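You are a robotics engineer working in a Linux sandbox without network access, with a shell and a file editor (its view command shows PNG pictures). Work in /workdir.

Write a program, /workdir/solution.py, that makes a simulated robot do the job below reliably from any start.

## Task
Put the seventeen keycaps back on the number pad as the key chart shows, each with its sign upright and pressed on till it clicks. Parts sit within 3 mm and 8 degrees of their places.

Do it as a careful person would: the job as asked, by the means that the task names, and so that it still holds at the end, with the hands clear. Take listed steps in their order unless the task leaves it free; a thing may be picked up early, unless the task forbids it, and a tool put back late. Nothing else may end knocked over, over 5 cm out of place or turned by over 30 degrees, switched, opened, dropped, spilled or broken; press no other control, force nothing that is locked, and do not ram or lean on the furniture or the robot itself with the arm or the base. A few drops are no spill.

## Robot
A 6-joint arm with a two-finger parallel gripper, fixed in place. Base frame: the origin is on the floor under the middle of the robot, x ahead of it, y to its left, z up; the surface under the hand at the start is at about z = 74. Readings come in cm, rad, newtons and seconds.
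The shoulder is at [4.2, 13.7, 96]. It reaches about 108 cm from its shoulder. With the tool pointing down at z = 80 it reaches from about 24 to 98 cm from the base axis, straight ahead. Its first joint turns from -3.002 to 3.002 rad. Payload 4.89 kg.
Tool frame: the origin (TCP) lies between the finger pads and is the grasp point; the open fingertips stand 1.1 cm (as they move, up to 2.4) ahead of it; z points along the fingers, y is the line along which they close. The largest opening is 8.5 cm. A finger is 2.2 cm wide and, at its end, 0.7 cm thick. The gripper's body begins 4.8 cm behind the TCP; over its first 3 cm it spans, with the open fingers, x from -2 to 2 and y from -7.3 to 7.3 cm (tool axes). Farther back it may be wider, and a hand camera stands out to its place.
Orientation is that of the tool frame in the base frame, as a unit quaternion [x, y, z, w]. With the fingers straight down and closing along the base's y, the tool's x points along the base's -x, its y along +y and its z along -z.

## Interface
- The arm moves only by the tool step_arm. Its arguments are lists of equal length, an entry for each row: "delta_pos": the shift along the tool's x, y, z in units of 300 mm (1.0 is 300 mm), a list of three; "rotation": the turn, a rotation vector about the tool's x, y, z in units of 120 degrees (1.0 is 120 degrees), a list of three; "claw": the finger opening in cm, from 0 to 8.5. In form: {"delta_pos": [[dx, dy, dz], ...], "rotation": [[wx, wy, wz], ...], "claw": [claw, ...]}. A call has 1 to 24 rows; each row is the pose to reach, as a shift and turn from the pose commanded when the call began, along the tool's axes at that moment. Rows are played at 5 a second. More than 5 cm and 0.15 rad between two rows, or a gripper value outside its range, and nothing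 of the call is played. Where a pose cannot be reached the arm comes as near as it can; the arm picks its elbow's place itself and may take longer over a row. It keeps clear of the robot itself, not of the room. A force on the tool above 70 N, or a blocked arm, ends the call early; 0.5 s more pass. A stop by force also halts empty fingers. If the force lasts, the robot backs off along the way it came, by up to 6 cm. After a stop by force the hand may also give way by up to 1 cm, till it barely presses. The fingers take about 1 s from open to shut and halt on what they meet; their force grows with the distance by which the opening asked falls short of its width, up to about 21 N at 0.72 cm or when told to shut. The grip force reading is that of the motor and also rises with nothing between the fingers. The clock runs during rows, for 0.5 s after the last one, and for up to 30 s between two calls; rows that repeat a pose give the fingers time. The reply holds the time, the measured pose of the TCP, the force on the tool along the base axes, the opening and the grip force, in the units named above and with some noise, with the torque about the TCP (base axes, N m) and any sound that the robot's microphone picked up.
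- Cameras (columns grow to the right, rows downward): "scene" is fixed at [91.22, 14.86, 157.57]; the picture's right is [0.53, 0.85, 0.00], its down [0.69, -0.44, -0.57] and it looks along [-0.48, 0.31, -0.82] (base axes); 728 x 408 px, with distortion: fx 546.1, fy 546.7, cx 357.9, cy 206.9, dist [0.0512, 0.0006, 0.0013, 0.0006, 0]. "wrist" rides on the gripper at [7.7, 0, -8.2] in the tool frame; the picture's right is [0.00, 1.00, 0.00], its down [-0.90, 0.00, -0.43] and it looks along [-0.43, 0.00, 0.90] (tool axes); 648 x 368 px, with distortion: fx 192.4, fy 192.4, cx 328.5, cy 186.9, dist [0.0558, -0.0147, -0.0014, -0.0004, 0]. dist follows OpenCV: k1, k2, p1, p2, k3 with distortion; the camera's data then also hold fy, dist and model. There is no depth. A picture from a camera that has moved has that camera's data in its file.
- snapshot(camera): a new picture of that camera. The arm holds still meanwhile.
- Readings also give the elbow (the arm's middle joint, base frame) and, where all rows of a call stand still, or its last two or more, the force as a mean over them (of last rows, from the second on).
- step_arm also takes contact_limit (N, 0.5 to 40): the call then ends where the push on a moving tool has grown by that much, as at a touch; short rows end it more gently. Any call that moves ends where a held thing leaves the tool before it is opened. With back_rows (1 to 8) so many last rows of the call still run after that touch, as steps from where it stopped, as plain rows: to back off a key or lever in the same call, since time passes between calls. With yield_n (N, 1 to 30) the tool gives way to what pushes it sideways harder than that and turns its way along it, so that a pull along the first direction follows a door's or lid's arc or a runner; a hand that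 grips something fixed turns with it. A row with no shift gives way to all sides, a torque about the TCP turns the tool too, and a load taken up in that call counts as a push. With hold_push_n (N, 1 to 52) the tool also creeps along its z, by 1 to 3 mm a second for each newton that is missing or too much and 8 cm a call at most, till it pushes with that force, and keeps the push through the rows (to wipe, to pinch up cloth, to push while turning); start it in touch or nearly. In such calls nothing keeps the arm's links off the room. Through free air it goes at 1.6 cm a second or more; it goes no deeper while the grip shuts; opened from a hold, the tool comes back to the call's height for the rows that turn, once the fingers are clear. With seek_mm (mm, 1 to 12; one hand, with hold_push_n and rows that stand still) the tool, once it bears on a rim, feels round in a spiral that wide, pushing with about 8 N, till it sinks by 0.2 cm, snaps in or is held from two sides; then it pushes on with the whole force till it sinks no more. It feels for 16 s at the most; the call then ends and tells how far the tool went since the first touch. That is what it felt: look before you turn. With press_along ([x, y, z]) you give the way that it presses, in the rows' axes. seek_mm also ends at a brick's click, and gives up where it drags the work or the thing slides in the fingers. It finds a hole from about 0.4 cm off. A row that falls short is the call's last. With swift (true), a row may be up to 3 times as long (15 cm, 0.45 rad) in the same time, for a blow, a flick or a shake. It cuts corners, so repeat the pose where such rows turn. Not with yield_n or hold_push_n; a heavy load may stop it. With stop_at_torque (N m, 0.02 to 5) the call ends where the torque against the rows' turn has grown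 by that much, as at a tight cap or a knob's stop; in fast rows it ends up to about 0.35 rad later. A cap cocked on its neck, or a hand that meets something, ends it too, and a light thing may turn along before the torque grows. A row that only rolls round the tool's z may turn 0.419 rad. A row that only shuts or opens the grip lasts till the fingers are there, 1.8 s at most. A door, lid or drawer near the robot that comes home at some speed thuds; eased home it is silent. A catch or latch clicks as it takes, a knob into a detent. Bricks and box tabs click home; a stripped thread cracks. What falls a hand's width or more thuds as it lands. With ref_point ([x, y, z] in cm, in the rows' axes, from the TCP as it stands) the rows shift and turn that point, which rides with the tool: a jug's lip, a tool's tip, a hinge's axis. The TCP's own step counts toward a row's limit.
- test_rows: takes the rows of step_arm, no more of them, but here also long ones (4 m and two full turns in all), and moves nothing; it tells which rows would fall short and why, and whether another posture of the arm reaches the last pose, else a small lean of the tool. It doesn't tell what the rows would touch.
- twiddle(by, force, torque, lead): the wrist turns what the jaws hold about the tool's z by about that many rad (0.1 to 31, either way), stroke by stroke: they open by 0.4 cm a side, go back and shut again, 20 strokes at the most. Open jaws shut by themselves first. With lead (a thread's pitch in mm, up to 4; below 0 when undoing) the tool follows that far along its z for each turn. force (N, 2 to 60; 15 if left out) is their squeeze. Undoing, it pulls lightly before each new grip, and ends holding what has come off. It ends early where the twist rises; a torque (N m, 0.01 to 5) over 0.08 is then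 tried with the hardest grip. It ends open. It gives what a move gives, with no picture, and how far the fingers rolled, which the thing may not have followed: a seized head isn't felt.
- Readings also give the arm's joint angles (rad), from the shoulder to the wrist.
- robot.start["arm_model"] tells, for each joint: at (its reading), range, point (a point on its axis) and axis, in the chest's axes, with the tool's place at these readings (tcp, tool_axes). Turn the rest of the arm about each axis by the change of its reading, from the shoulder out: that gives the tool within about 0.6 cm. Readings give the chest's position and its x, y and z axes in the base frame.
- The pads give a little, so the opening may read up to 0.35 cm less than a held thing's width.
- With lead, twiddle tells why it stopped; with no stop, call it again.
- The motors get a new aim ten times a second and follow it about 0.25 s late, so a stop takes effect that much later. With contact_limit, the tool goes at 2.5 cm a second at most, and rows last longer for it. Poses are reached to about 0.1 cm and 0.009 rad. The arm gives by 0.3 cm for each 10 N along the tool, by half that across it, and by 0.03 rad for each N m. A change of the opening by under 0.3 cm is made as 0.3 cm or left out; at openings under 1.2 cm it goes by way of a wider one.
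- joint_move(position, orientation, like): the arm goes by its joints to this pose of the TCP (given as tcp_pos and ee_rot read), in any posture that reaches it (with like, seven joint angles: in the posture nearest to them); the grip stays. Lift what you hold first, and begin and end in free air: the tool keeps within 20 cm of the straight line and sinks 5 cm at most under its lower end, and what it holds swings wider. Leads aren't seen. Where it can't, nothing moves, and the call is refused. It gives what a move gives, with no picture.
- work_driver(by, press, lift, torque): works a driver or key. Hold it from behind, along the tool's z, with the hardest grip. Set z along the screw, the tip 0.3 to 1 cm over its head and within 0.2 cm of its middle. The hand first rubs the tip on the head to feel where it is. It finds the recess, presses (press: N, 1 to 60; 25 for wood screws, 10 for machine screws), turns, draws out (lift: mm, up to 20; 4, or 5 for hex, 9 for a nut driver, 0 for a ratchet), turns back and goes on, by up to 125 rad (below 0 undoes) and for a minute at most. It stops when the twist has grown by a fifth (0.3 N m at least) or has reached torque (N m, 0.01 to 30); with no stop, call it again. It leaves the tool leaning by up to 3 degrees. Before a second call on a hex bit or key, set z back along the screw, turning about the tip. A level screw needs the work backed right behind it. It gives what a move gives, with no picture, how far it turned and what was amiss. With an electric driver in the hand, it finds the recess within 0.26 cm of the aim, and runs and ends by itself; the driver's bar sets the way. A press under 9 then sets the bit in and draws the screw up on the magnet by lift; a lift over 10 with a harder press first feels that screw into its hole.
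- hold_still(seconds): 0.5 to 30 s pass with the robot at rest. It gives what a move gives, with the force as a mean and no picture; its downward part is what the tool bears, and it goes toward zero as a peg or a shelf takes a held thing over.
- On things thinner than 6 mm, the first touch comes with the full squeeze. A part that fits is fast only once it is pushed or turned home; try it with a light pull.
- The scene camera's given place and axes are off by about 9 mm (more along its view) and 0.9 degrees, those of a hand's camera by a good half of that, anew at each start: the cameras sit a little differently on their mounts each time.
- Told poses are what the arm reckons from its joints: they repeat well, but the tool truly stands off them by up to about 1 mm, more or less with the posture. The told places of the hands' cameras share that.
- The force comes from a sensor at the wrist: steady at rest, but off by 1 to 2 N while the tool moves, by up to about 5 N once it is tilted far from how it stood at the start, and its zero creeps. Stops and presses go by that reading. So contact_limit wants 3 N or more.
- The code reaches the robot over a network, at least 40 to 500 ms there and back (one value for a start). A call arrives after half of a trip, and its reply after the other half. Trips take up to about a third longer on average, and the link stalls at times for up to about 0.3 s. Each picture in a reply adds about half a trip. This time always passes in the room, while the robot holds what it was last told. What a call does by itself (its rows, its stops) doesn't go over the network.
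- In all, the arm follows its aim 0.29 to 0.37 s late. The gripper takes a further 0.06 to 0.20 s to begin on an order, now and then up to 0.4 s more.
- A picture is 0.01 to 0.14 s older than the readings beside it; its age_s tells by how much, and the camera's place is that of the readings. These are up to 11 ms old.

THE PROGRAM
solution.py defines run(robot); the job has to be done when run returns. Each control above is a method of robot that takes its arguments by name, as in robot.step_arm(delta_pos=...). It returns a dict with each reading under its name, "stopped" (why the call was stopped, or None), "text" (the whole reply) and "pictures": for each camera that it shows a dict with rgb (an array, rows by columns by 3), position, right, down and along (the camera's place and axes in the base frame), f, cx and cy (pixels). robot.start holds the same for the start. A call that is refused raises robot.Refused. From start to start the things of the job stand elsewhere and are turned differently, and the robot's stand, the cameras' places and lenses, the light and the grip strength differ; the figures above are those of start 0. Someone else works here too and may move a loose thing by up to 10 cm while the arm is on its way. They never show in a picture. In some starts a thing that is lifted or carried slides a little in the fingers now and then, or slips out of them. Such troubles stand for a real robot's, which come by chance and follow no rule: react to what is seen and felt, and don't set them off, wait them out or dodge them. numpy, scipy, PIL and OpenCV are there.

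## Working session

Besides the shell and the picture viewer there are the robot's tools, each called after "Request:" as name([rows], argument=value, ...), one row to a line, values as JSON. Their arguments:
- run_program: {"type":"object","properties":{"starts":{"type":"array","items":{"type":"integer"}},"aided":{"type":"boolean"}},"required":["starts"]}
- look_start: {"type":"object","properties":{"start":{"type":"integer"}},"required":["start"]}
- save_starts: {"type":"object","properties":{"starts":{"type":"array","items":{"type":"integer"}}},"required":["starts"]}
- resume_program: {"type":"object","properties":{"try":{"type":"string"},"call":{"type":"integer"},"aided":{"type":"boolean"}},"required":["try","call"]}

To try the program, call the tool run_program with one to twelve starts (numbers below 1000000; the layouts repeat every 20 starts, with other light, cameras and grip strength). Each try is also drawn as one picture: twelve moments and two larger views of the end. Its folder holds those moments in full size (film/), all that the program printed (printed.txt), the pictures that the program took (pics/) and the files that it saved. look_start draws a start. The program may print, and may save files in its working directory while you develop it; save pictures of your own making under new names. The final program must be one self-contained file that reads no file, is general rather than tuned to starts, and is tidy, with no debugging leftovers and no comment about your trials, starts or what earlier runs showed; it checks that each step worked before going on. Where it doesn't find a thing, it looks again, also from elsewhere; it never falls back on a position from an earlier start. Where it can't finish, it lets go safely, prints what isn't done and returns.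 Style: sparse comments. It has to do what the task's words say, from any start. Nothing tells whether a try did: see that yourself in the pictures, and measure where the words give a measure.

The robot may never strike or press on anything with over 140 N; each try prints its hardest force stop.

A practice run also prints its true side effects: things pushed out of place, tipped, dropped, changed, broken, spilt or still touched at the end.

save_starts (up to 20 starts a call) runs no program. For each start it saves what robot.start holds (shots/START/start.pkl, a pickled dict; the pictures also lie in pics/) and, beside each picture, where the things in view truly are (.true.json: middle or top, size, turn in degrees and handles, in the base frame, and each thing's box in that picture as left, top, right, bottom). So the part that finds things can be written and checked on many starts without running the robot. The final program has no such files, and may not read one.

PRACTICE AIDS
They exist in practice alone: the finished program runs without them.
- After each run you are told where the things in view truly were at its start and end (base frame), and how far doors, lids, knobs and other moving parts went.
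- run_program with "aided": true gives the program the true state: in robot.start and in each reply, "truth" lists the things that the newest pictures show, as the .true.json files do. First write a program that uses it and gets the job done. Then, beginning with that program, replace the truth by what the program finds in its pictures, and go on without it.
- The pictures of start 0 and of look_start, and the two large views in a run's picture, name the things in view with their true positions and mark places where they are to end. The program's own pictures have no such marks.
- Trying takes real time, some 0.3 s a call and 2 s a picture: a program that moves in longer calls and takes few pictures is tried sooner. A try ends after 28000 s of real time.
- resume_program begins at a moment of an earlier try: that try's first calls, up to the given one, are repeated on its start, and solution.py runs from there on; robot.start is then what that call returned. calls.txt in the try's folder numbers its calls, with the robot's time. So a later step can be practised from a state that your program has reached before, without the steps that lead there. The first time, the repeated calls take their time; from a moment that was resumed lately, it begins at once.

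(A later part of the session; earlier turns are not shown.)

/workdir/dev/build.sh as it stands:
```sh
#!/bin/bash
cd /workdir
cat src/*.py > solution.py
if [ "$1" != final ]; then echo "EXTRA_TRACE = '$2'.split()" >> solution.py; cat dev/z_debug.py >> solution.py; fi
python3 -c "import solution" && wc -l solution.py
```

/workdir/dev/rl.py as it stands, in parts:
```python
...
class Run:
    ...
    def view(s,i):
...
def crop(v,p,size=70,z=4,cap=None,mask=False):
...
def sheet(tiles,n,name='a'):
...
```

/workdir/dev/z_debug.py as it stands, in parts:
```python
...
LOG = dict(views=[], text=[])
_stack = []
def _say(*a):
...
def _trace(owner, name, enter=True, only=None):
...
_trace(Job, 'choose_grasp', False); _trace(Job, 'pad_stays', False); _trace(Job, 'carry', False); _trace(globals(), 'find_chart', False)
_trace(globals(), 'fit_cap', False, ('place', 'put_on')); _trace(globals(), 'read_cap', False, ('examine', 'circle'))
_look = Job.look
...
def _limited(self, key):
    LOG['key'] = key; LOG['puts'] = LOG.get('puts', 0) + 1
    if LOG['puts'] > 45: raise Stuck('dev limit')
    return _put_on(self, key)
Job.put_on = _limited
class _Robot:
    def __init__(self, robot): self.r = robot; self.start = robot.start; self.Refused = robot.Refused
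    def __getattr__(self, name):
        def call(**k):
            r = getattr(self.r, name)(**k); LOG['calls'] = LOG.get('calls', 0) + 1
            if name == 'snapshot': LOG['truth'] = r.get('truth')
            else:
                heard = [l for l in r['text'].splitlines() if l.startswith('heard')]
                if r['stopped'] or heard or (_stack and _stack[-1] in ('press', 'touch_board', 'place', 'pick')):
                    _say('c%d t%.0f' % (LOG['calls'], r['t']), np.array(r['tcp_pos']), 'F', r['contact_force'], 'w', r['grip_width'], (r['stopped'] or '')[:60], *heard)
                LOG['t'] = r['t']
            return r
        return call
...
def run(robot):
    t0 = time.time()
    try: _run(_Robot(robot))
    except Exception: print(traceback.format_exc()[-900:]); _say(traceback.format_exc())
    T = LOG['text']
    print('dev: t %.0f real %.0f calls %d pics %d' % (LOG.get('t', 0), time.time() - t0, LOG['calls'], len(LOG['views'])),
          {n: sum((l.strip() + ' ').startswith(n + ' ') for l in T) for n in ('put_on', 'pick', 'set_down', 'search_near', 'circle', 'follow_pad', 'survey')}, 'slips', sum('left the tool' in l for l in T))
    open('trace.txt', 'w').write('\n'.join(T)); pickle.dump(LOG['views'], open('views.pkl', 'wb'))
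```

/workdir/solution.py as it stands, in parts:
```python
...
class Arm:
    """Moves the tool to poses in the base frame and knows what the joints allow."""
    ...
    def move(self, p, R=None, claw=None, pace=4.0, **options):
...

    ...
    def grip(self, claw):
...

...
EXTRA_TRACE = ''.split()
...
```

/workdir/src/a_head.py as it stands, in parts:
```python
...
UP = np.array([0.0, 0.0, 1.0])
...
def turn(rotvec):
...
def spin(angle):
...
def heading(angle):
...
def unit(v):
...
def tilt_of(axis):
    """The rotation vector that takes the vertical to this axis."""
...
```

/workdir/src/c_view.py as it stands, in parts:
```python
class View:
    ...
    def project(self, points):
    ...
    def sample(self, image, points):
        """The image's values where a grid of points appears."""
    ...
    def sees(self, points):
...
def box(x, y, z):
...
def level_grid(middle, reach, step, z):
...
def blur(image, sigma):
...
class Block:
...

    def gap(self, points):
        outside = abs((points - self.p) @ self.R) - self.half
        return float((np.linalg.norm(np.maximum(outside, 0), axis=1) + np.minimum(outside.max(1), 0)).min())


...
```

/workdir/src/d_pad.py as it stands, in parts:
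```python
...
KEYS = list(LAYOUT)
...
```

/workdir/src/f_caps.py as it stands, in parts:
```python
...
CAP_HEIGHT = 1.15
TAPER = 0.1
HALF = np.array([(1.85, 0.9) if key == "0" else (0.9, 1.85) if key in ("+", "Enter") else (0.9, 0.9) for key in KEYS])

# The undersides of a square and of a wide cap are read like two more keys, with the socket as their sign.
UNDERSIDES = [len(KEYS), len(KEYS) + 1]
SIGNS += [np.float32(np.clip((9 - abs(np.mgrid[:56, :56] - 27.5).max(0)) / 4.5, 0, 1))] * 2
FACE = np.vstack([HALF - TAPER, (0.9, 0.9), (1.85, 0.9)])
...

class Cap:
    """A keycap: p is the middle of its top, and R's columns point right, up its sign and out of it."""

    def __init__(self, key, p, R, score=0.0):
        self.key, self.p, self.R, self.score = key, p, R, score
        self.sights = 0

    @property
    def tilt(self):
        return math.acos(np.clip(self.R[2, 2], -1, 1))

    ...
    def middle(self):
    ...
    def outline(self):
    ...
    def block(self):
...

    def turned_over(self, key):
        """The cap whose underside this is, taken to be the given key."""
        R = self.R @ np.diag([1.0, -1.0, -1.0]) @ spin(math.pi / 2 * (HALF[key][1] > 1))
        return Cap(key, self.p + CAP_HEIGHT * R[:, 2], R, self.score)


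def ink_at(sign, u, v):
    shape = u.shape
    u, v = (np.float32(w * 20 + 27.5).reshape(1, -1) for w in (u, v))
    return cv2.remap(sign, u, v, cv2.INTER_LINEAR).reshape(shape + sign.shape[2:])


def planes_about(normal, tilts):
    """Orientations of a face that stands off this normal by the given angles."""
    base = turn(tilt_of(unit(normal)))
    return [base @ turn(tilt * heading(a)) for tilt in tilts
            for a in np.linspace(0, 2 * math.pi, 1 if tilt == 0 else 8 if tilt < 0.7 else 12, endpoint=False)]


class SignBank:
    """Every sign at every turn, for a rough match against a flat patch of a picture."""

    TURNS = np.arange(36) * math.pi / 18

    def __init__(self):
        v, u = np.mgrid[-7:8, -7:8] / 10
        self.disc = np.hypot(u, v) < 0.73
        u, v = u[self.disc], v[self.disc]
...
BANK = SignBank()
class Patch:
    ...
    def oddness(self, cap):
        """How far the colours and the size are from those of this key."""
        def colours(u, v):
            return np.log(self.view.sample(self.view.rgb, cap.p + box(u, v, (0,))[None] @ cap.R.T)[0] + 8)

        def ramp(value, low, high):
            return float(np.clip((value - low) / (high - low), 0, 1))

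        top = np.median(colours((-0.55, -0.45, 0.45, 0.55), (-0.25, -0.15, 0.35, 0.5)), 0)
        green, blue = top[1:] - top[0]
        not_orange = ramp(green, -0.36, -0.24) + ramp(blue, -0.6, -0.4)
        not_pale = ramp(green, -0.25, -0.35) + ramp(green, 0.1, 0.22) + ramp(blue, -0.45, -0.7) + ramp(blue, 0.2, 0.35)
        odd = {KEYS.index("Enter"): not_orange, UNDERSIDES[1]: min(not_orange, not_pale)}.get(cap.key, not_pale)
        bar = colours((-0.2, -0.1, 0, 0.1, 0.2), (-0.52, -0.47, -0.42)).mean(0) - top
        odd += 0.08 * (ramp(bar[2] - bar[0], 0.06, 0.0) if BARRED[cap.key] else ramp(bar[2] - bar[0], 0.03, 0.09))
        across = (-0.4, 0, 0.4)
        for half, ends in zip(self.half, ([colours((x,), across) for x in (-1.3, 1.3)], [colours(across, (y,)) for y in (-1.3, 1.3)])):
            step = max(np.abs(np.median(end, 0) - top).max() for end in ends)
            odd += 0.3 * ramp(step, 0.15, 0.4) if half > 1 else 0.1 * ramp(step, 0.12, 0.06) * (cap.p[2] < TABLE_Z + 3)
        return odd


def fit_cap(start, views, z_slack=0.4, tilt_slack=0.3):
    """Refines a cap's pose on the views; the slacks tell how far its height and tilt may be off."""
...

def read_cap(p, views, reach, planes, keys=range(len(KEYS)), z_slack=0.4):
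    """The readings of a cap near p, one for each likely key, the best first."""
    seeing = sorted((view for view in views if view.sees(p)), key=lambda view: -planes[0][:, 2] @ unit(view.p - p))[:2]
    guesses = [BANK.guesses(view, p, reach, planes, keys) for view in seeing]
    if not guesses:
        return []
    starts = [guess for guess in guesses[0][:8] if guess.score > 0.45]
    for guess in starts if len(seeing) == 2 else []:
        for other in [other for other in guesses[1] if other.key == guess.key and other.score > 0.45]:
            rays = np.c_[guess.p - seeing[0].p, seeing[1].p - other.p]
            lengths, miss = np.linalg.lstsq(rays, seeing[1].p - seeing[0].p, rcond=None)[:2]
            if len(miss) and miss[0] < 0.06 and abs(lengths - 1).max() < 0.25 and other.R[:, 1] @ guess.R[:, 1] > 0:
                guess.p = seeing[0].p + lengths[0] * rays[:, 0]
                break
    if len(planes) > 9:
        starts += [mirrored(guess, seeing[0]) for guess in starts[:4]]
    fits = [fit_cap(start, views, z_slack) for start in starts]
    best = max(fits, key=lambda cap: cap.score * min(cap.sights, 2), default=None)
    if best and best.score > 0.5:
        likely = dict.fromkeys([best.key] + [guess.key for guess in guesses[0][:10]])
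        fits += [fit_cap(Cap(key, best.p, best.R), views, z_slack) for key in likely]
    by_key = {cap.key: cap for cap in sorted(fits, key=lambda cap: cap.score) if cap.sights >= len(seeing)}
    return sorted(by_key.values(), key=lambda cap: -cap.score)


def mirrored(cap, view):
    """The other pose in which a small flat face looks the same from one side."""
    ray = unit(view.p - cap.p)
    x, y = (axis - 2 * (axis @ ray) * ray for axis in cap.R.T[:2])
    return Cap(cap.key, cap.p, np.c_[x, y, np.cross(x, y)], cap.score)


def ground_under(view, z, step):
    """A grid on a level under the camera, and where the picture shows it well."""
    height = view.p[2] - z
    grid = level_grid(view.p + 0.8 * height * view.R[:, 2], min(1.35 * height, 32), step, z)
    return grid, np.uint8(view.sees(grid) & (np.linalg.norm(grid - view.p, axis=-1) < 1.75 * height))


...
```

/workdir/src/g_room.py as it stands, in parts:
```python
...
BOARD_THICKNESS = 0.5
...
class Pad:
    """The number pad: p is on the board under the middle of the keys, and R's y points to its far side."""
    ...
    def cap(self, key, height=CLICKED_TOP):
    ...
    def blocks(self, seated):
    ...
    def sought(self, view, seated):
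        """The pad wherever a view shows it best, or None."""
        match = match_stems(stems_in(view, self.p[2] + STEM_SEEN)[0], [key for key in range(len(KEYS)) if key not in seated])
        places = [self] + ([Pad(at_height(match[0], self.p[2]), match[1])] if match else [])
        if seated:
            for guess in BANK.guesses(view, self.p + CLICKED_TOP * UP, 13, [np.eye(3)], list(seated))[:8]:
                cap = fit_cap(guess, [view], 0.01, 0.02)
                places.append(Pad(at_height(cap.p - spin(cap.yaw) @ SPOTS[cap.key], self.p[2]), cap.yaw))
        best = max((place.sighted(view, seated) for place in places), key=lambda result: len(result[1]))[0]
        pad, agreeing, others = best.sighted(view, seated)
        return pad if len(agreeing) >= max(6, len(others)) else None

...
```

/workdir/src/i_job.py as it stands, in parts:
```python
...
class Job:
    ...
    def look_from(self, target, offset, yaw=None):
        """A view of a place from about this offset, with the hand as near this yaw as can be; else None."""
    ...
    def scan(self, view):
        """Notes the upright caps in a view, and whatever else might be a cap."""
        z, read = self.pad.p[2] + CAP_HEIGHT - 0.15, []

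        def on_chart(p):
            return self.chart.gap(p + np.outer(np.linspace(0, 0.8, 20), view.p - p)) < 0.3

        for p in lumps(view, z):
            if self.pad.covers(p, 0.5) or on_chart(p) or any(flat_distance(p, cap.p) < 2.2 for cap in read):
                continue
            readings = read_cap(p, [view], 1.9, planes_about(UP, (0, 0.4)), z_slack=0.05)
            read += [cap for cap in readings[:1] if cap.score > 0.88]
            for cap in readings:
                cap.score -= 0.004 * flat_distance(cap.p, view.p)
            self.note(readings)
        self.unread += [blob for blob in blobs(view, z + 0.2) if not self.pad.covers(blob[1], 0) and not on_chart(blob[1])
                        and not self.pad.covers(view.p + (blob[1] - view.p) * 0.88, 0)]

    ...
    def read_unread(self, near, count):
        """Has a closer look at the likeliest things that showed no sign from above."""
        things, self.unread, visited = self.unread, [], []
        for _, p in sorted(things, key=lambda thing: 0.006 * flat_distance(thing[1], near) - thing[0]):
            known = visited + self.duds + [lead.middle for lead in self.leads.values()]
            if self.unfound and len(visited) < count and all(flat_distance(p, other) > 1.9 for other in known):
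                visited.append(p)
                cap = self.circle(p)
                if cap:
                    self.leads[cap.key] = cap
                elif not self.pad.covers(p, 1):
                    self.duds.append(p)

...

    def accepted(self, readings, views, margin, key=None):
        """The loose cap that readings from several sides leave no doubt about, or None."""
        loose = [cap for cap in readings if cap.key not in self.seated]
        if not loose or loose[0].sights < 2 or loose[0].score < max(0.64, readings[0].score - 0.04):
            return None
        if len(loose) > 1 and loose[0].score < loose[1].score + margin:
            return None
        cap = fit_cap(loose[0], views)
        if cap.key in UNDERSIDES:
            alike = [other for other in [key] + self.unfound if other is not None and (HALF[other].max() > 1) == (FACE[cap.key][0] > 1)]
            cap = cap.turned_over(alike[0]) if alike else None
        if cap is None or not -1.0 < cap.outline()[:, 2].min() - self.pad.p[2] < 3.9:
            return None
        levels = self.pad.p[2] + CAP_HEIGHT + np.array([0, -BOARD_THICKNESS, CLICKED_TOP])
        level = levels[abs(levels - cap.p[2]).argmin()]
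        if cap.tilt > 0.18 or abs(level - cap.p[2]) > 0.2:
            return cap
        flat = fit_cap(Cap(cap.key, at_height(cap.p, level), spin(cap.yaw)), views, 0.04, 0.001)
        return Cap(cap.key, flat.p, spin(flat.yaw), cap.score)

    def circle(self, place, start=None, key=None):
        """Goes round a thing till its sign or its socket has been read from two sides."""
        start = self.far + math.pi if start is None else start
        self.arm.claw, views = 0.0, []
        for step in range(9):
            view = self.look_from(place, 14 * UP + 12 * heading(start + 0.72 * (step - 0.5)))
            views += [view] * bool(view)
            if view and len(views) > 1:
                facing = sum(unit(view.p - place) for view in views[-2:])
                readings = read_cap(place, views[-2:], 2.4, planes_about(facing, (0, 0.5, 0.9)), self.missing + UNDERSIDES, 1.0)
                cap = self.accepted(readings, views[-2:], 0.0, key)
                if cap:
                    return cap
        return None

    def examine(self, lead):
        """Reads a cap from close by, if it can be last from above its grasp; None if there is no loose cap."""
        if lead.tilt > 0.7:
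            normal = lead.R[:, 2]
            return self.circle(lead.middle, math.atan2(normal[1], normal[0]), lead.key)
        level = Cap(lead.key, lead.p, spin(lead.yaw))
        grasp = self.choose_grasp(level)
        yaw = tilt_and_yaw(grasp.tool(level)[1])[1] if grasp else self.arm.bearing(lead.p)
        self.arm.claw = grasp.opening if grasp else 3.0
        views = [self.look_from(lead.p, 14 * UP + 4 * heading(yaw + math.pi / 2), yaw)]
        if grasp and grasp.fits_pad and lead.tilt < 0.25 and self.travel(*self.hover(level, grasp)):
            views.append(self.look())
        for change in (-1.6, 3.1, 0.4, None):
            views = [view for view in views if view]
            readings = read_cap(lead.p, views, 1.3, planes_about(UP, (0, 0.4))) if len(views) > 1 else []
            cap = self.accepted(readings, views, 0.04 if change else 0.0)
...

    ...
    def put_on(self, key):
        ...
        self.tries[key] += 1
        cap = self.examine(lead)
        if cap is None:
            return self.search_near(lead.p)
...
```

View /workdir/v/a.png

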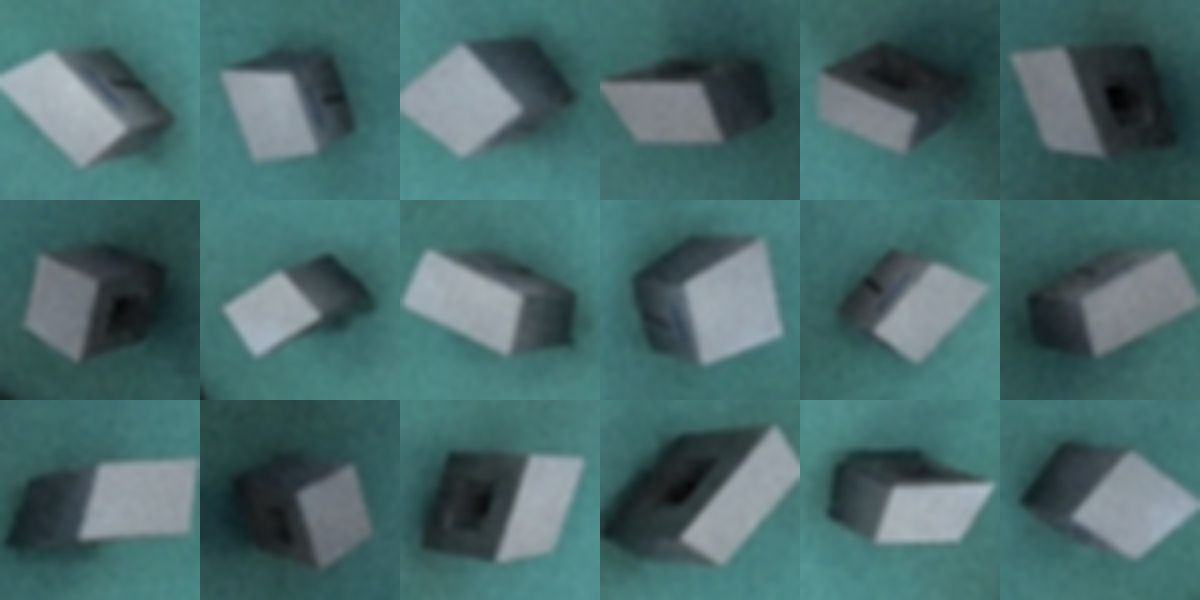

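```bash
cd /workdir && sed -n 236,300p runs/012_start0/trace.txt | grep -v "^ *c[0-9]* t.*w [0-9.]* $" | cut -c1-200; grep -c . runs/012_start*/trace.txt
```

```text
    v44 truth nine keycap [36.2, 54.6, 75.1] 94.0 0 [74.5, 75.6]
    v45 truth nine keycap [36.2, 54.6, 75.1] 94.0 0 [74.5, 75.6]
    read_cap-> [<9 [36.24 54.61 75.65] tilt 2 yaw 94.1 s 0.94/2> <6 [35.82 54.56 75.64] tilt 2 yaw -85.1 s 0.83/2> <8 [35.82 54.57 75.65] tilt 1 yaw -85.8 s 0.72/2>] <- [36.27 54.61 75.46] [v44 v45]
  examine-> <9 [36.24 54.61 75.65] tilt 0 yaw 94.2 s 0.94/0>
  choose_grasp-> <G 9 w 1.8 lean 0.00 bite 0.40 shift 0.0 land [0.000 0.000]> <-  <9 [36.24 54.61 75.65] tilt 0 yaw 94.2 s 0.94/0>
  pick  <9 [36.24 54.61 75.65] tilt 0 yaw 94.2 s 0.94/0> <G 9 w 1.8 lean 0.00 bite 0.40 shift 0.0 land [0.000 0.000]>
  pick-> True
  place 
      c198 t349 [50.4  52.81 81.22] F [-0.5, -0.3, -0.3] w 0.0 stopped in row 20: the held thing left the tool; the command
    carry-> False <-  [51.01 52.7  80.16]
  place-> False
  search_near  [50.39 52.82 79.22]
    v46 truth nine keycap [48.3, 53.2, 77.3] 6.0 47 [76.0, 78.6]
    v47 truth nine keycap [48.3, 53.2, 77.3] 6.0 47 [76.0, 78.6]
    scan_pad 
      v48 call 206
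      pad_stays-> True <-  v48
    read_unread  [50.39 52.82 79.22] 2
      circle  [48.51 52.99 77.71]
        v49 truth nine keycap [48.3, 53.2, 77.3] 6.0 47 [76.0, 78.6]
        v50 truth nine keycap [48.3, 53.2, 77.3] 6.0 47 [76.0, 78.6]
        read_cap-> [<Num Lock [51.06 55.15 77.83] tilt 63 yaw -0.9 s 0.56/2> <3 [49.24 51.22 77.3 ] tilt 16 yaw 100.7 s 0.19/2> <9 [51.05 54.93 77.87] tilt 98 yaw 2.1 s 0.10/2>] <- [48.51 52.99 77.71]
        v51 truth nine keycap [48.3, 53.2, 77.3] 6.0 47 [76.0, 78.6]
        read_cap-> [<Num Lock [47.41 53.36 77.24] tilt 6 yaw 63.9 s 0.64/2> <7 [49.59 53.42 77.38] tilt 24 yaw 150.4 s 0.28/2> <3 [49.43 53.4  76.85] tilt 64 yaw 143.7 s 0.26/2>] <- [48.51 52.99 77.71
        v52 truth nine keycap [48.3, 53.2, 77.3] 6.0 47 [76.0, 78.6]
        read_cap-> [<Num Lock [50.59 50.5  77.84] tilt 89 yaw -98.2 s 0.37/2> <3 [49.56 53.36 77.12] tilt 14 yaw 139.9 s 0.26/2> <Enter [49.   54.08 77.33] tilt 73 yaw -34.9 s -0.59/2>] <- [48.51 52.9
        v53 truth nine keycap [48.3, 53.2, 77.3] 6.0 47 [76.0, 78.6]
        read_cap-> [<Num Lock [49.22 54.   77.57] tilt 78 yaw 1.0 s 0.26/2> </ [51.02 53.52 77.41] tilt 48 yaw -89.9 s 0.04/2> <6 [51.15 53.51 77.56] tilt 79 yaw -80.9 s 0.02/2>] <- [48.51 52.99 77.71
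        v54 truth nine keycap [48.3, 53.2, 77.3] 6.0 47 [76.0, 78.6]
        read_cap-> [<9 [47.89 53.43 77.78] tilt 48 yaw -3.2 s 0.89/2> <6 [47.96 53.84 77.63] tilt 48 yaw 178.2 s 0.64/2> <Num Lock [47.39 53.64 77.44] tilt 68 yaw 68.6 s 0.47/2>] <- [48.51 52.99 77.71
      circle-> <9 [47.89 53.43 77.78] tilt 48 yaw -3.2 s 0.89/2>
put_on  6
  examine  <9 [47.89 53.43 77.78] tilt 48 yaw -3.2 s 0.89/2>
    circle  [48.25 53.2  77.4 ] 2.572 6
      v55 truth nine keycap [48.3, 53.2, 77.3] 6.0 47 [76.0, 78.6]
      v56 truth nine keycap [48.3, 53.2, 77.3] 6.0 47 [76.0, 78.6]
      read_cap-> [<9 [47.9  53.41 77.72] tilt 49 yaw -5.0 s 0.93/2> <8 [47.9  53.4  77.72] tilt 49 yaw -5.2 s 0.52/2> <Num Lock [49.   52.47 77.96] tilt 27 yaw -90.1 s 0.31/2>] <- [48.25 53.2  77.4 ] 
    circle-> <9 [47.9  53.41 77.72] tilt 50 yaw -4.9 s 0.93/2>
  examine-> <9 [47.9  53.41 77.72] tilt 50 yaw -4.9 s 0.93/2>
  choose_grasp-> <G 9 w 1.8 lean -0.65 bite 0.15 shift 0.0 land [-0.650 0.000]> <-  <9 [47.9  53.41 77.72] tilt 50 yaw -4.9 s 0.93/2>
  v57 truth nine keycap [48.3, 53.2, 77.3] 6.0 47 [76.0, 78.6]
  pick  <9 [47.9  53.41 77.72] tilt 50 yaw -4.9 s 0.93/2> <G 9 w 1.8 lean -0.65 bite 0.15 shift 0.0 land [-0.650 0.000]>
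  pick-> True
  set_down  [[58.55 45.8  74.48] [41.3  47.8  74.48] [58.8  47.8  74.48]]
    carry-> True <-  [43.2  47.35 77.62]
    c236 t438 [43.22 47.36 77.63] F [0.4, -1.2, 1.3] w 1.6 stopped in row 8: the force on the tool changed by as much a
put_on  6
  examine  <9 [41.32 47.81 75.64] tilt 0 yaw -13.4 s 0.00/0>
    choose_grasp-> <G 9 w 1.8 lean 0.00 bite 0.40 shift 0.0 land [0.000 0.000]> <-  <9 [41.32 47.81 75.64] tilt 0 yaw -13.4 s 0.00/0>
    v58 truth nine keycap [41.4, 47.7, 75.1] -7.0 0 [74.5, 75.6]
    v59 truth nine keycap [41.4, 47.7, 75.1] -7.0 0 [74.5, 75.6]
    read_cap-> [<9 [41.42 47.69 75.6 ] tilt 3 yaw -7.1 s 0.94/2> <6 [41.44 48.12 75.61] tilt 4 yaw 174.1 s 0.75/2> <8 [41.45 48.12 75.62] tilt 4 yaw 174.9 s 0.66/2>] <- [41.32 47.81 75.64] [v58 v59]
  examine-> <9 [41.42 47.69 75.61] tilt 0 yaw -7.0 s 0.94/0>
runs/012_start0/trace.txt:791
runs/012_start1/trace.txt:666
runs/012_start10/trace.txt:744
runs/012_start13/trace.txt:741
runs/012_start16/trace.txt:743
runs/012_start5/trace.txt:1135
```

```bash
cd /workdir && cat > src/f_shape.py <<'E'


class Body:
    """Points along the edges of a cap and inside its walls, about its middle."""

    def __init__(self, key):
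        signs = np.array([(1, 1), (-1, 1), (-1, -1), (1, -1)])
        foot, top = (np.c_[signs * half, np.full(4, z * CAP_HEIGHT / 2)] for half, z in ((HALF[key], -1), (FACE[key], 1)))
        walls = [unit(np.cross(foot[i] - foot[i - 1], top[i] - foot[i])) for i in range(4)]
        rows = []
        for i in range(4):
            for a, b, faces in ((foot[i - 1], foot[i], (walls[i], -UP)), (top[i - 1], top[i], (walls[i], UP)),
                                (foot[i], top[i], (walls[i], walls[(i + 1) % 4]))):
                count = round(np.linalg.norm(b - a) / 0.38)
                rows += [(a + (b - a) * (n + 0.5) / count, unit(b - a), *faces) for n in range(count)]
            ends = (foot + top) / 2
            count = round(np.linalg.norm(ends[i] - ends[i - 1]) / 0.45)
            rows += [(ends[i - 1] + (ends[i] - ends[i - 1]) * n / count, 0 * UP, walls[i], walls[i]) for n in range(1, count)]
        self.parts = np.float32(rows).transpose(1, 0, 2)
        self.inner = ~self.parts[1].any(-1)
        steps = np.arange(0, math.pi, 0.2)
        spins = steps if HALF[key].max() > 1 else steps[:8]
        self.turns = np.float32([turn(tilt * heading(a)) @ spin(angle) for tilt in np.linspace(0, math.pi / 2, 8)
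                                 for a in np.linspace(0, 2 * math.pi, 1 + round(28 * math.sin(tilt)), endpoint=False)
                                 for angle in spins if tilt < 1.5 or a < math.pi])


class Glimpse:
    """The edges round a place in one view, as a camera that faced the place would see them."""

    STEP, SIZE = 0.06, 90

    def __init__(self, view, place):
        self.distance = np.linalg.norm(view.p - place)
        self.axes = np.float32(turn(tilt_of(unit(view.p - place))))
        grid = place + level_grid((0, 0), self.SIZE * self.STEP, self.STEP, 0.0) @ self.axes.T
        colour = blur(np.log(view.sample(view.rgb, grid) + 25), 1.0)
        dy, dx = np.gradient(colour, axis=(0, 1))
        across = [np.linalg.norm(dy * math.cos(a) - dx * math.sin(a), axis=-1) for a in np.arange(8) * math.pi / 8]
        edges = [np.maximum(across[i] - across[i - 4], 0) for i in range(8)] + [np.max(across, 0)]
        edges = np.float32([edge ** 2 / (edge ** 2 + 0.025 ** 2) * (0.6 + 0.4 * edge / cv2.dilate(edge + 1e-6, np.ones((7, 7))))
                            for edge in edges]) * view.sees(grid)
        self.sharp, self.soft = edges, np.float32([blur(edge, 2.0) for edge in edges])

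    def pixels(self, points):
        flat = points[..., :2] * (self.distance / self.STEP / (self.distance - points[..., 2:]))
        return np.clip(np.rint(flat).astype(int) + self.SIZE, 0, 2 * self.SIZE)

    def template(self, body, p, R):
        """For each pose: where the body's points appear, which layer of edges they want, and their weights."""
        points, along, *faces = body.parts[:, None] @ (R.transpose(0, 2, 1) @ self.axes)
        points = points + (p @ self.axes)[:, None]
        sight = np.float32([0, 0, 1]) - points / self.distance
        facing = np.maximum(*((face * sight).sum(-1) for face in faces))
        along = along[..., :2] - along[..., 2:] * sight[..., :2]
        layer = np.where(body.inner, 8, np.rint(np.arctan2(along[..., 1], along[..., 0]) * 8 / math.pi).astype(int) % 8)
        weight = np.where(body.inner, -2 * np.maximum(facing - 0.3, 0), np.linalg.norm(along, axis=-1) * (facing > 0))
        return self.pixels(points), layer, weight / np.maximum(weight, 0).sum(1, keepdims=True)

    def scores(self, body, p, R, edges):
        pixels, layer, weight = self.template(body, p, R)
        return (edges[layer, pixels[..., 1], pixels[..., 0]] * weight).sum(1)

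    def sweep(self, body, places):
        """Rough scores of all the body's turns at all these places."""
        pixels, layer, weight = self.template(body, np.zeros((1, 3), np.float32), body.turns)
        reach = 48
        windows = np.lib.stride_tricks.sliding_window_view(self.soft, (2 * reach + 1,) * 2, (1, 2))[..., ::3, ::3]
        u, v = np.clip((self.pixels(places @ self.axes) - self.SIZE + reach + 1) // 3, 0, 2 * reach // 3).T
        return np.array([np.tensordot(w, windows[k, at[:, 1] - reach, at[:, 0] - reach], 1)[v, u]
                         for at, k, w in zip(pixels, layer, np.float32(weight))])


def fit_body(key, place, views, room):
    """The pose near a place at which a cap's edges are best seen; room(points) is their gap to known things."""
    body, glimpses, random = Body(key), [Glimpse(view, place) for view in views], np.random.default_rng(0)
    places = np.float32(box(*[np.arange(-2, 2.1, 0.2)] * 3))
    places = places[(np.linalg.norm(places, axis=1) < 2.3) & (room(place + places) > 0.35)]
    if not len(places):
        return None
    rough = sum(glimpse.sweep(body, places) for glimpse in glimpses)

    def climb(p, R, steps, layer):
        for step in steps:
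            moves = np.float32(random.normal(0, step, (120, 6)) * (np.arange(120) > 0)[:, None])
            ps, Rs = p + moves[:, :3], np.float32(Rotation.from_rotvec(moves[:, 3:]).as_matrix() @ R)
            scores = np.mean([glimpse.scores(body, ps, Rs, getattr(glimpse, layer)) for glimpse in glimpses], 0)
            mean = moves[np.argsort(-scores)[:6]].mean(0)
            p, R = p + mean[:3], turn(mean[3:]) @ R
        overlap = max(0.0, -0.1 - room(place + p + body.parts[0] @ R.T).min())
        return np.sort(scores)[-3] - 0.3 * overlap, p, R

    fits = [climb(places[rough[i].argmax()], body.turns[i], (0.09, 0.07, 0.05), "soft") for i in np.argsort(-rough.max(1))[:30]]
    fits = [climb(p, R @ flip, (0.05, 0.04, 0.03, 0.02, 0.015, 0.01), "sharp")
            for _, p, R in sorted(fits, key=lambda fit: -fit[0])[:6] for flip in (np.eye(3), np.diag([1.0, -1.0, -1.0]))]
    return [Cap(key, place + p + CAP_HEIGHT / 2 * R[:, 2], R, score) for score, p, R in sorted(fits, key=lambda fit: -fit[0])]
E
cat >> dev/rl.py <<'E'
def overlay(v,p,cap,size=56,z=4):
    u=np.round(v.project(p)); im=crop(v,p,size,z)
    if cap is not None:
        b=Body(cap.key); pts=cap.middle+b.parts[0]@cap.R.T
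        vis=np.maximum(*[((f@cap.R.T)*(v.p-pts)).sum(1) for f in b.parts[2:]])>0
        for q,top in zip(pts[vis&~b.inner],b.parts[0][vis&~b.inner,2]>0.56):
            o=(v.project(q)-u+size/2)*z-.5; cv2.circle(im,(int(o[0]),int(o[1])),1,(255,255,0) if top else (255,0,0),-1)
    return im
def show(c): return '<%s mid %s tilt %.0f dir %.0f s %.3f>'%((KEYS+['u','uw'])[c.key],np.round(c.middle,2),np.degrees(c.tilt),np.degrees(np.arctan2(c.R[1,2],c.R[0,2])),c.score)
E
cat > dev/t19.py <<'E'
exec(open('dev/rl.py').read())
r=Run('012_start5')
tiles=[]
for ids,p in (((86,88,90,92),[41.9,47.3,75.7]),((99,101,104),[41.5,47.9,75.7]),((81,82),[41.17,53.76,75.74]),((107,109,111,113),[28,53.45,75.74])):
    vs=[r.view(i) for i in ids]; p=np.array(p); t=time.time()
    f=fit_body(1,p,vs,lambda x:x[:,2]-74.5)
    print(round(time.time()-t,1),[show(c) for c in f[:1]+f[5:7]])
    tiles+=[overlay(v,p,f[0]) for v in vs]
sheet(tiles,5)
E
python3 dev/t19.py
```

```text
3.5 ['</ mid [41.46 47.89 75.37] tilt 94 dir -78 s 0.742>', '</ mid [41.47 47.9  75.38] tilt 94 dir -78 s 0.738>', '</ mid [41.44 47.94 75.37] tilt 82 dir 100 s 0.611>']
2.4 ['</ mid [41.43 47.95 75.32] tilt 96 dir -74 s 0.778>', '</ mid [41.44 47.94 75.33] tilt 96 dir -75 s 0.775>', '</ mid [41.47 47.98 75.32] tilt 80 dir 106 s 0.683>']
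1.7 ['</ mid [41.13 53.73 75.11] tilt 167 dir 104 s 0.743>', '</ mid [41.08 53.83 75.13] tilt 154 dir 110 s 0.649>', '</ mid [41.17 53.76 75.29] tilt 148 dir 91 s 0.644>']
3.0 ['</ mid [27.78 55.1  76.  ] tilt 74 dir 3 s 0.265>', '</ mid [27.82 53.32 76.03] tilt 109 dir -174 s 0.252>', '</ mid [27.81 54.99 76.  ] tilt 71 dir 9 s 0.250>']
```

View /workdir/v/a.png

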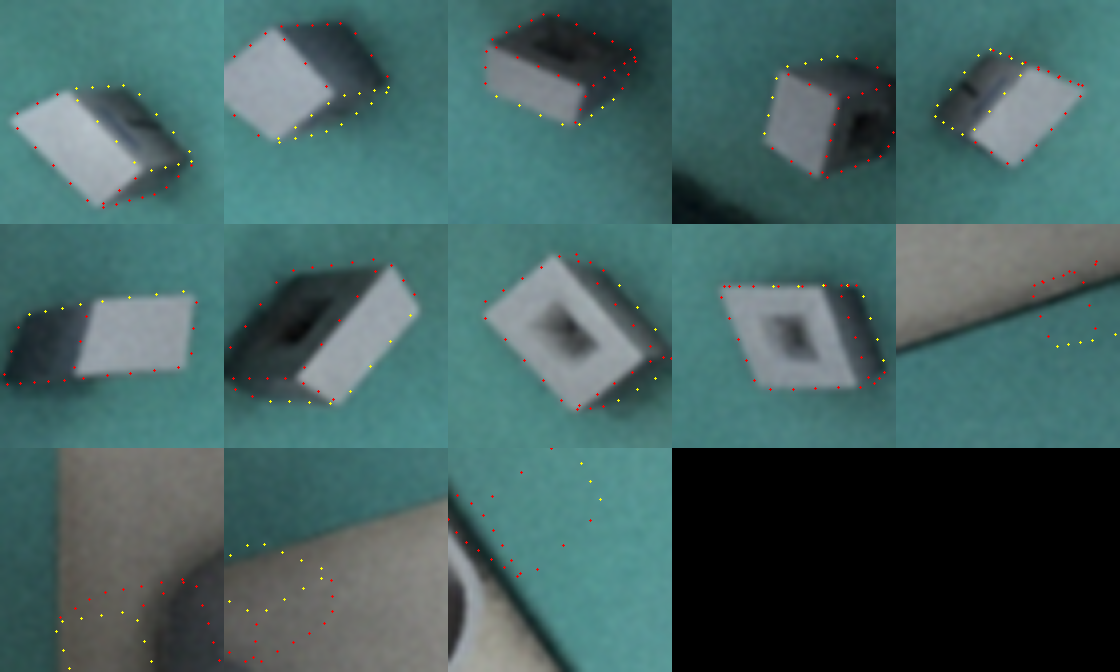

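```bash
cd /workdir && python3 - <<'E'
import re
s=open('src/c_view.py').read()
s=s.replace('''    def gap(self, points):
        outside = abs((points - self.p) @ self.R) - self.half
        return float((np.linalg.norm(np.maximum(outside, 0), axis=1) + np.minimum(outside.max(1), 0)).min())
''','''    def gaps(self, points):
        outside = abs((points - self.p) @ self.R) - self.half
        return np.linalg.norm(np.maximum(outside, 0), axis=1) + np.minimum(outside.max(1), 0)

    def gap(self, points):
        return float(self.gaps(points).min())
''')
open('src/c_view.py','w').write(s)
E
cat > dev/t19.py <<'E'
exec(open('dev/rl.py').read())
r=Run('012_start0')
tiles=[]
m=r.meta[50]; pad=Pad(*m['pad']); blocks=pad.blocks(m['seated']); print(m['seated'])
room=lambda x:np.min([b.gaps(x) for b in blocks]+[x[:,2]-74.0],0)
for ids,p in (((49,51,53,55),[48.51,52.99,77.71]),((50,52,54),[49.3,52.3,77.71]),((49,51,53,55),[51.5,50,77.71])):
    vs=[r.view(i) for i in ids]; p=np.array(p); t=time.time()
    f=fit_body(1,p,vs,room)
    print(round(time.time()-t,1),[show(c) for c in f[:1]+f[5:7]])
    tiles+=[overlay(v,p,f[0],70,4) for v in vs]
sheet(tiles,4)
E
python3 dev/t19.py
```

```text
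{3, 7, 11, 12, 16}
4.2 ['</ mid [48.28 53.18 77.36] tilt 49 dir 148 s 0.719>', '</ mid [48.27 53.18 77.34] tilt 48 dir 148 s 0.714>', '</ mid [48.36 53.21 77.42] tilt 132 dir -34 s 0.665>']
2.8 ['</ mid [48.27 53.18 77.37] tilt 48 dir 146 s 0.752>', '</ mid [48.27 53.18 77.37] tilt 49 dir 147 s 0.749>', '</ mid [48.28 53.23 77.34] tilt 127 dir -35 s 0.661>']
3.7 ['</ mid [49.83 50.58 78.81] tilt 172 dir 50 s 0.480>', '</ mid [49.8  50.58 78.9 ] tilt 9 dir -140 s 0.462>', '</ mid [49.81 50.58 78.89] tilt 7 dir -142 s 0.460>']
```

View /workdir/v/a.png

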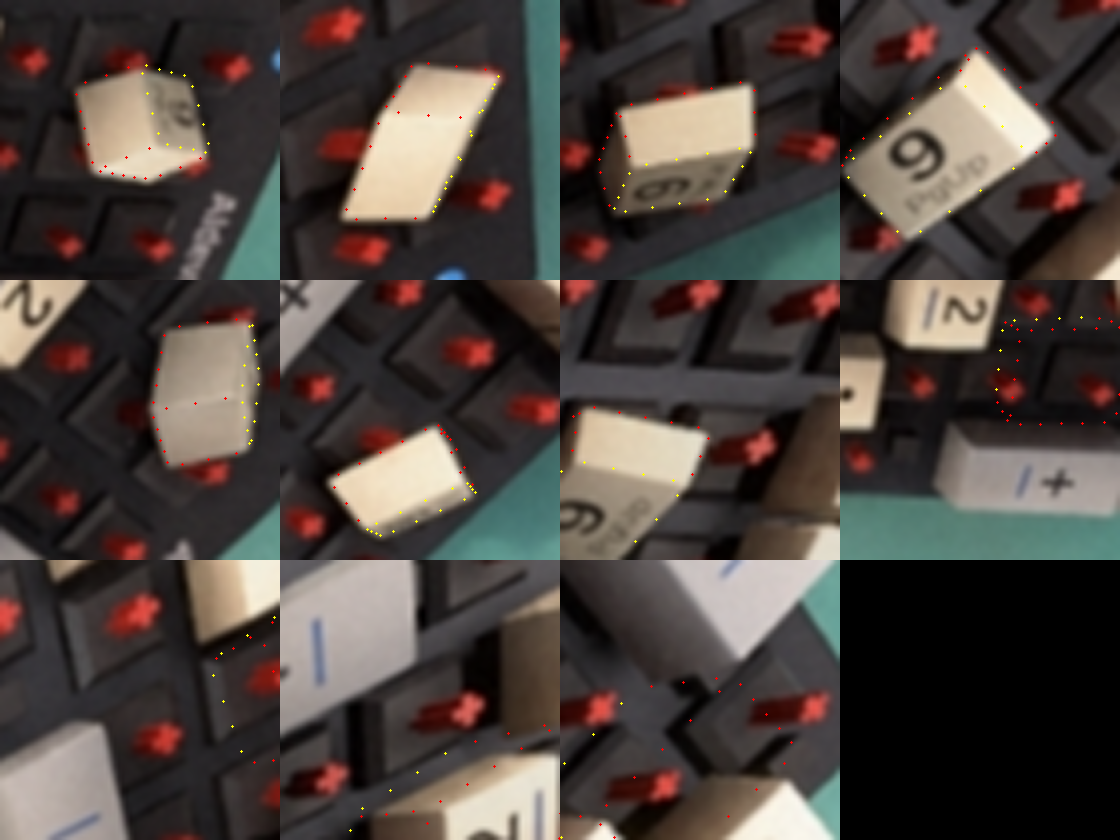

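```bash
cd /workdir && python3 - <<'E'
import re
def sub(f,a,b,n=1):
    s=open(f).read(); assert s.count(a)>=1,(f,a); open(f,'w').write(s.replace(a,b) if n==0 else s.replace(a,b,n))
def cut(f,a,b,new=''):
    s=open(f).read(); i=s.index(a); j=s.index(b,i); open(f,'w').write(s[:i]+new+s[j:])
f='src/f_caps.py'
cut(f,'\n# The undersides of a square','\n\nclass Cap:','''FACE = HALF - TAPER
BARRED = [key in ("/", "*", "-", "8", "+", "4", "5", "6", "2", "Enter") for key in KEYS]
''')
cut(f,'\n    def turned_over','\n\ndef ink_at')
cut(f,'def planes_about','class SignBank','''LEVEL = [np.eye(3)]
NEAR_LEVEL = LEVEL + [turn(0.4 * heading(a * math.pi / 4)) for a in range(8)]


''')
sub(f,'''        odd = {KEYS.index("Enter"): not_orange, UNDERSIDES[1]: min(not_orange, not_pale)}.get(cap.key, not_pale)
''','''        odd = not_orange if KEYS[cap.key] == "Enter" else not_pale
''')
sub(f,'def read_cap(p, views, reach, planes, keys=range(len(KEYS)), z_slack=0.4):','def read_cap(p, views, reach, z_slack=0.4):')
sub(f,'''key=lambda view: -planes[0][:, 2] @ unit(view.p - p))[:2]
    guesses = [BANK.guesses(view, p, reach, planes, keys) for view in seeing]''','''key=lambda view: -unit(view.p - p)[2])[:2]
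    guesses = [BANK.guesses(view, p, reach, NEAR_LEVEL, range(len(KEYS))) for view in seeing]''')
sub(f,'''    if len(planes) > 9:
        starts += [mirrored(guess, seeing[0]) for guess in starts[:4]]
''','')
cut(f,'def mirrored','def ground_under')
sub('src/g_room.py','13, [np.eye(3)], list(seated))','13, LEVEL, list(seated))')
f='src/f_shape.py'
sub(f,'''        return np.array([np.tensordot(w, windows[k, at[:, 1] - reach, at[:, 0] - reach], 1)[v, u]
                         for at, k, w in zip(pixels, layer, np.float32(weight))])''','''        corners = np.clip(pixels - reach, 0, 2 * (self.SIZE - reach))
        return np.array([np.tensordot(w, windows[k, at[:, 1], at[:, 0]], 1)[v, u] for at, k, w in zip(corners, layer, np.float32(weight))])''')
sub(f,'''        return None
    rough''','''        return []
    rough''')
f='src/i_job.py'
sub(f,'read_cap(p, [view], 1.9, planes_about(UP, (0, 0.4)), z_slack=0.05)','read_cap(p, [view], 1.9, z_slack=0.05)')
sub(f,'cap = self.circle(p)\n','cap = self.circle(p, self.unfound)\n')
cut(f,'    def accepted','        levels = ','''    def accepted(self, readings, views, margin):
        """The loose cap that readings from several sides leave no doubt about, or None."""
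        loose = [cap for cap in readings if cap.key not in self.seated]
        if not loose or loose[0].sights < 2 or loose[0].score < max(0.64, readings[0].score - 0.04):
            return None
        if len(loose) > 1 and loose[0].score < loose[1].score + margin:
            return None
        cap = fit_cap(loose[0], views)
        if not -1.0 < cap.outline()[:, 2].min() - self.pad.p[2] < 3.9:
            return None
''')
cut(f,'    def circle','        level = Cap(lead.key','''    def circle(self, place, keys):
        """Goes round a place and finds a cap by its edges, whichever way up it lies; it is taken for one of the keys."""
        self.arm.claw = 0.0
        views = [self.look_from(place, 14 * UP + 11 * heading(self.far + side * math.pi / 2)) for side in (0.6, 1.5, 2.5, 3.4)]
        views = [view for view in views if view]
        blocks = self.pad.blocks(self.seated) + [lead.block() for lead in self.leads.values()]

        def room(points):
            return np.min([block.gaps(points) for block in blocks] + [points[:, 2] - self.pad.p[2] + BOARD_THICKNESS], 0)

        shapes = {HALF[key].max(): key for key in reversed(keys)}.values() if len(views) > 2 else []
        cap = max((cap for key in shapes for cap in fit_body(key, place, views, room)), key=lambda cap: cap.score, default=None)
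        return Cap(cap.key, cap.p, cap.R) if cap and cap.score > 0.54 else None

    def examine(self, lead):
        """Reads an upright cap from close by, if it can be last from above its grasp; None if there is none."""
''')
sub(f,'read_cap(lead.p, views, 1.3, planes_about(UP, (0, 0.4)))','read_cap(lead.p, views, 1.3)')
sub(f,'''        cap = self.examine(lead)
''','''        cap = lead.tilt < 0.6 and self.examine(lead) or self.circle(lead.middle, [key] + self.unfound)
''')
f='dev/z_debug.py'
sub(f,"_trace(globals(), 'read_cap', False, ('examine', 'circle'))","_trace(globals(), 'read_cap', False, ('examine',)); _trace(globals(), 'fit_body', False)")
sub(f,"if LOG['puts'] > 45:","if LOG['puts'] > 90:")
sub(f,"class _Robot:",'''_follow = Arm.follow
_rng = np.random.default_rng(int(time.time() * 1000) % 100000)
def _dropping(self, poses, **k):
    if 'drop' in FLAGS and _stack[-2:] == ['place', 'carry'] and k.get('contact_limit') == 6 and len(poses) > 4 and LOG['key'] not in LOG.setdefault('dropped', set()):
        LOG['dropped'].add(LOG['key'])
        if _rng.random() < 0.7:
            n = max(2, len(poses) - int(_rng.uniform(0, 12 if _rng.random() < 0.8 else len(poses))))
            _follow(self, poses[:n], **k)
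            self.move(self.p + [*_rng.uniform(-0.7, 0.7, 2), _rng.uniform(0.3, 0.9)], turn([*_rng.normal(0, 0.2, 2), 0]) @ spin(_rng.normal(0, 0.3)) @ self.R)
            self.grip(self.width + 1.0); self.move(self.p + 1.5 * UP); self.grip(0.0); _say('DROP', KEYS[LOG['key']], self.p)
            return False
    return _follow(self, poses, **k)
Arm.follow = _dropping
class _Robot:''')
sub(f,"'slips', sum(","'drops', sum('DROP' in l for l in T), 'slips', sum(")
sub('dev/build.sh','''echo "EXTRA_TRACE = '$2'.split()"''','''echo "FLAGS, EXTRA_TRACE = '$1', '$2'.split()"''')
E
dev/build.sh drop && python3 dev/t19.py && python3 -m pyflakes solution.py 2>&1 | head
```

```text
1597 solution.py
{3, 7, 11, 12, 16}
3.3 ['</ mid [48.28 53.18 77.36] tilt 49 dir 148 s 0.719>', '</ mid [48.27 53.18 77.34] tilt 48 dir 148 s 0.714>', '</ mid [48.36 53.21 77.42] tilt 132 dir -34 s 0.665>']
2.3 ['</ mid [48.27 53.18 77.37] tilt 48 dir 146 s 0.752>', '</ mid [48.27 53.18 77.37] tilt 49 dir 147 s 0.749>', '</ mid [48.28 53.23 77.34] tilt 127 dir -35 s 0.661>']
2.9 ['</ mid [49.83 50.58 78.81] tilt 172 dir 50 s 0.480>', '</ mid [49.8  50.58 78.9 ] tilt 9 dir -140 s 0.462>', '</ mid [49.81 50.58 78.89] tilt 7 dir -142 s 0.460>']
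python3.13: No module named pyflakes
```

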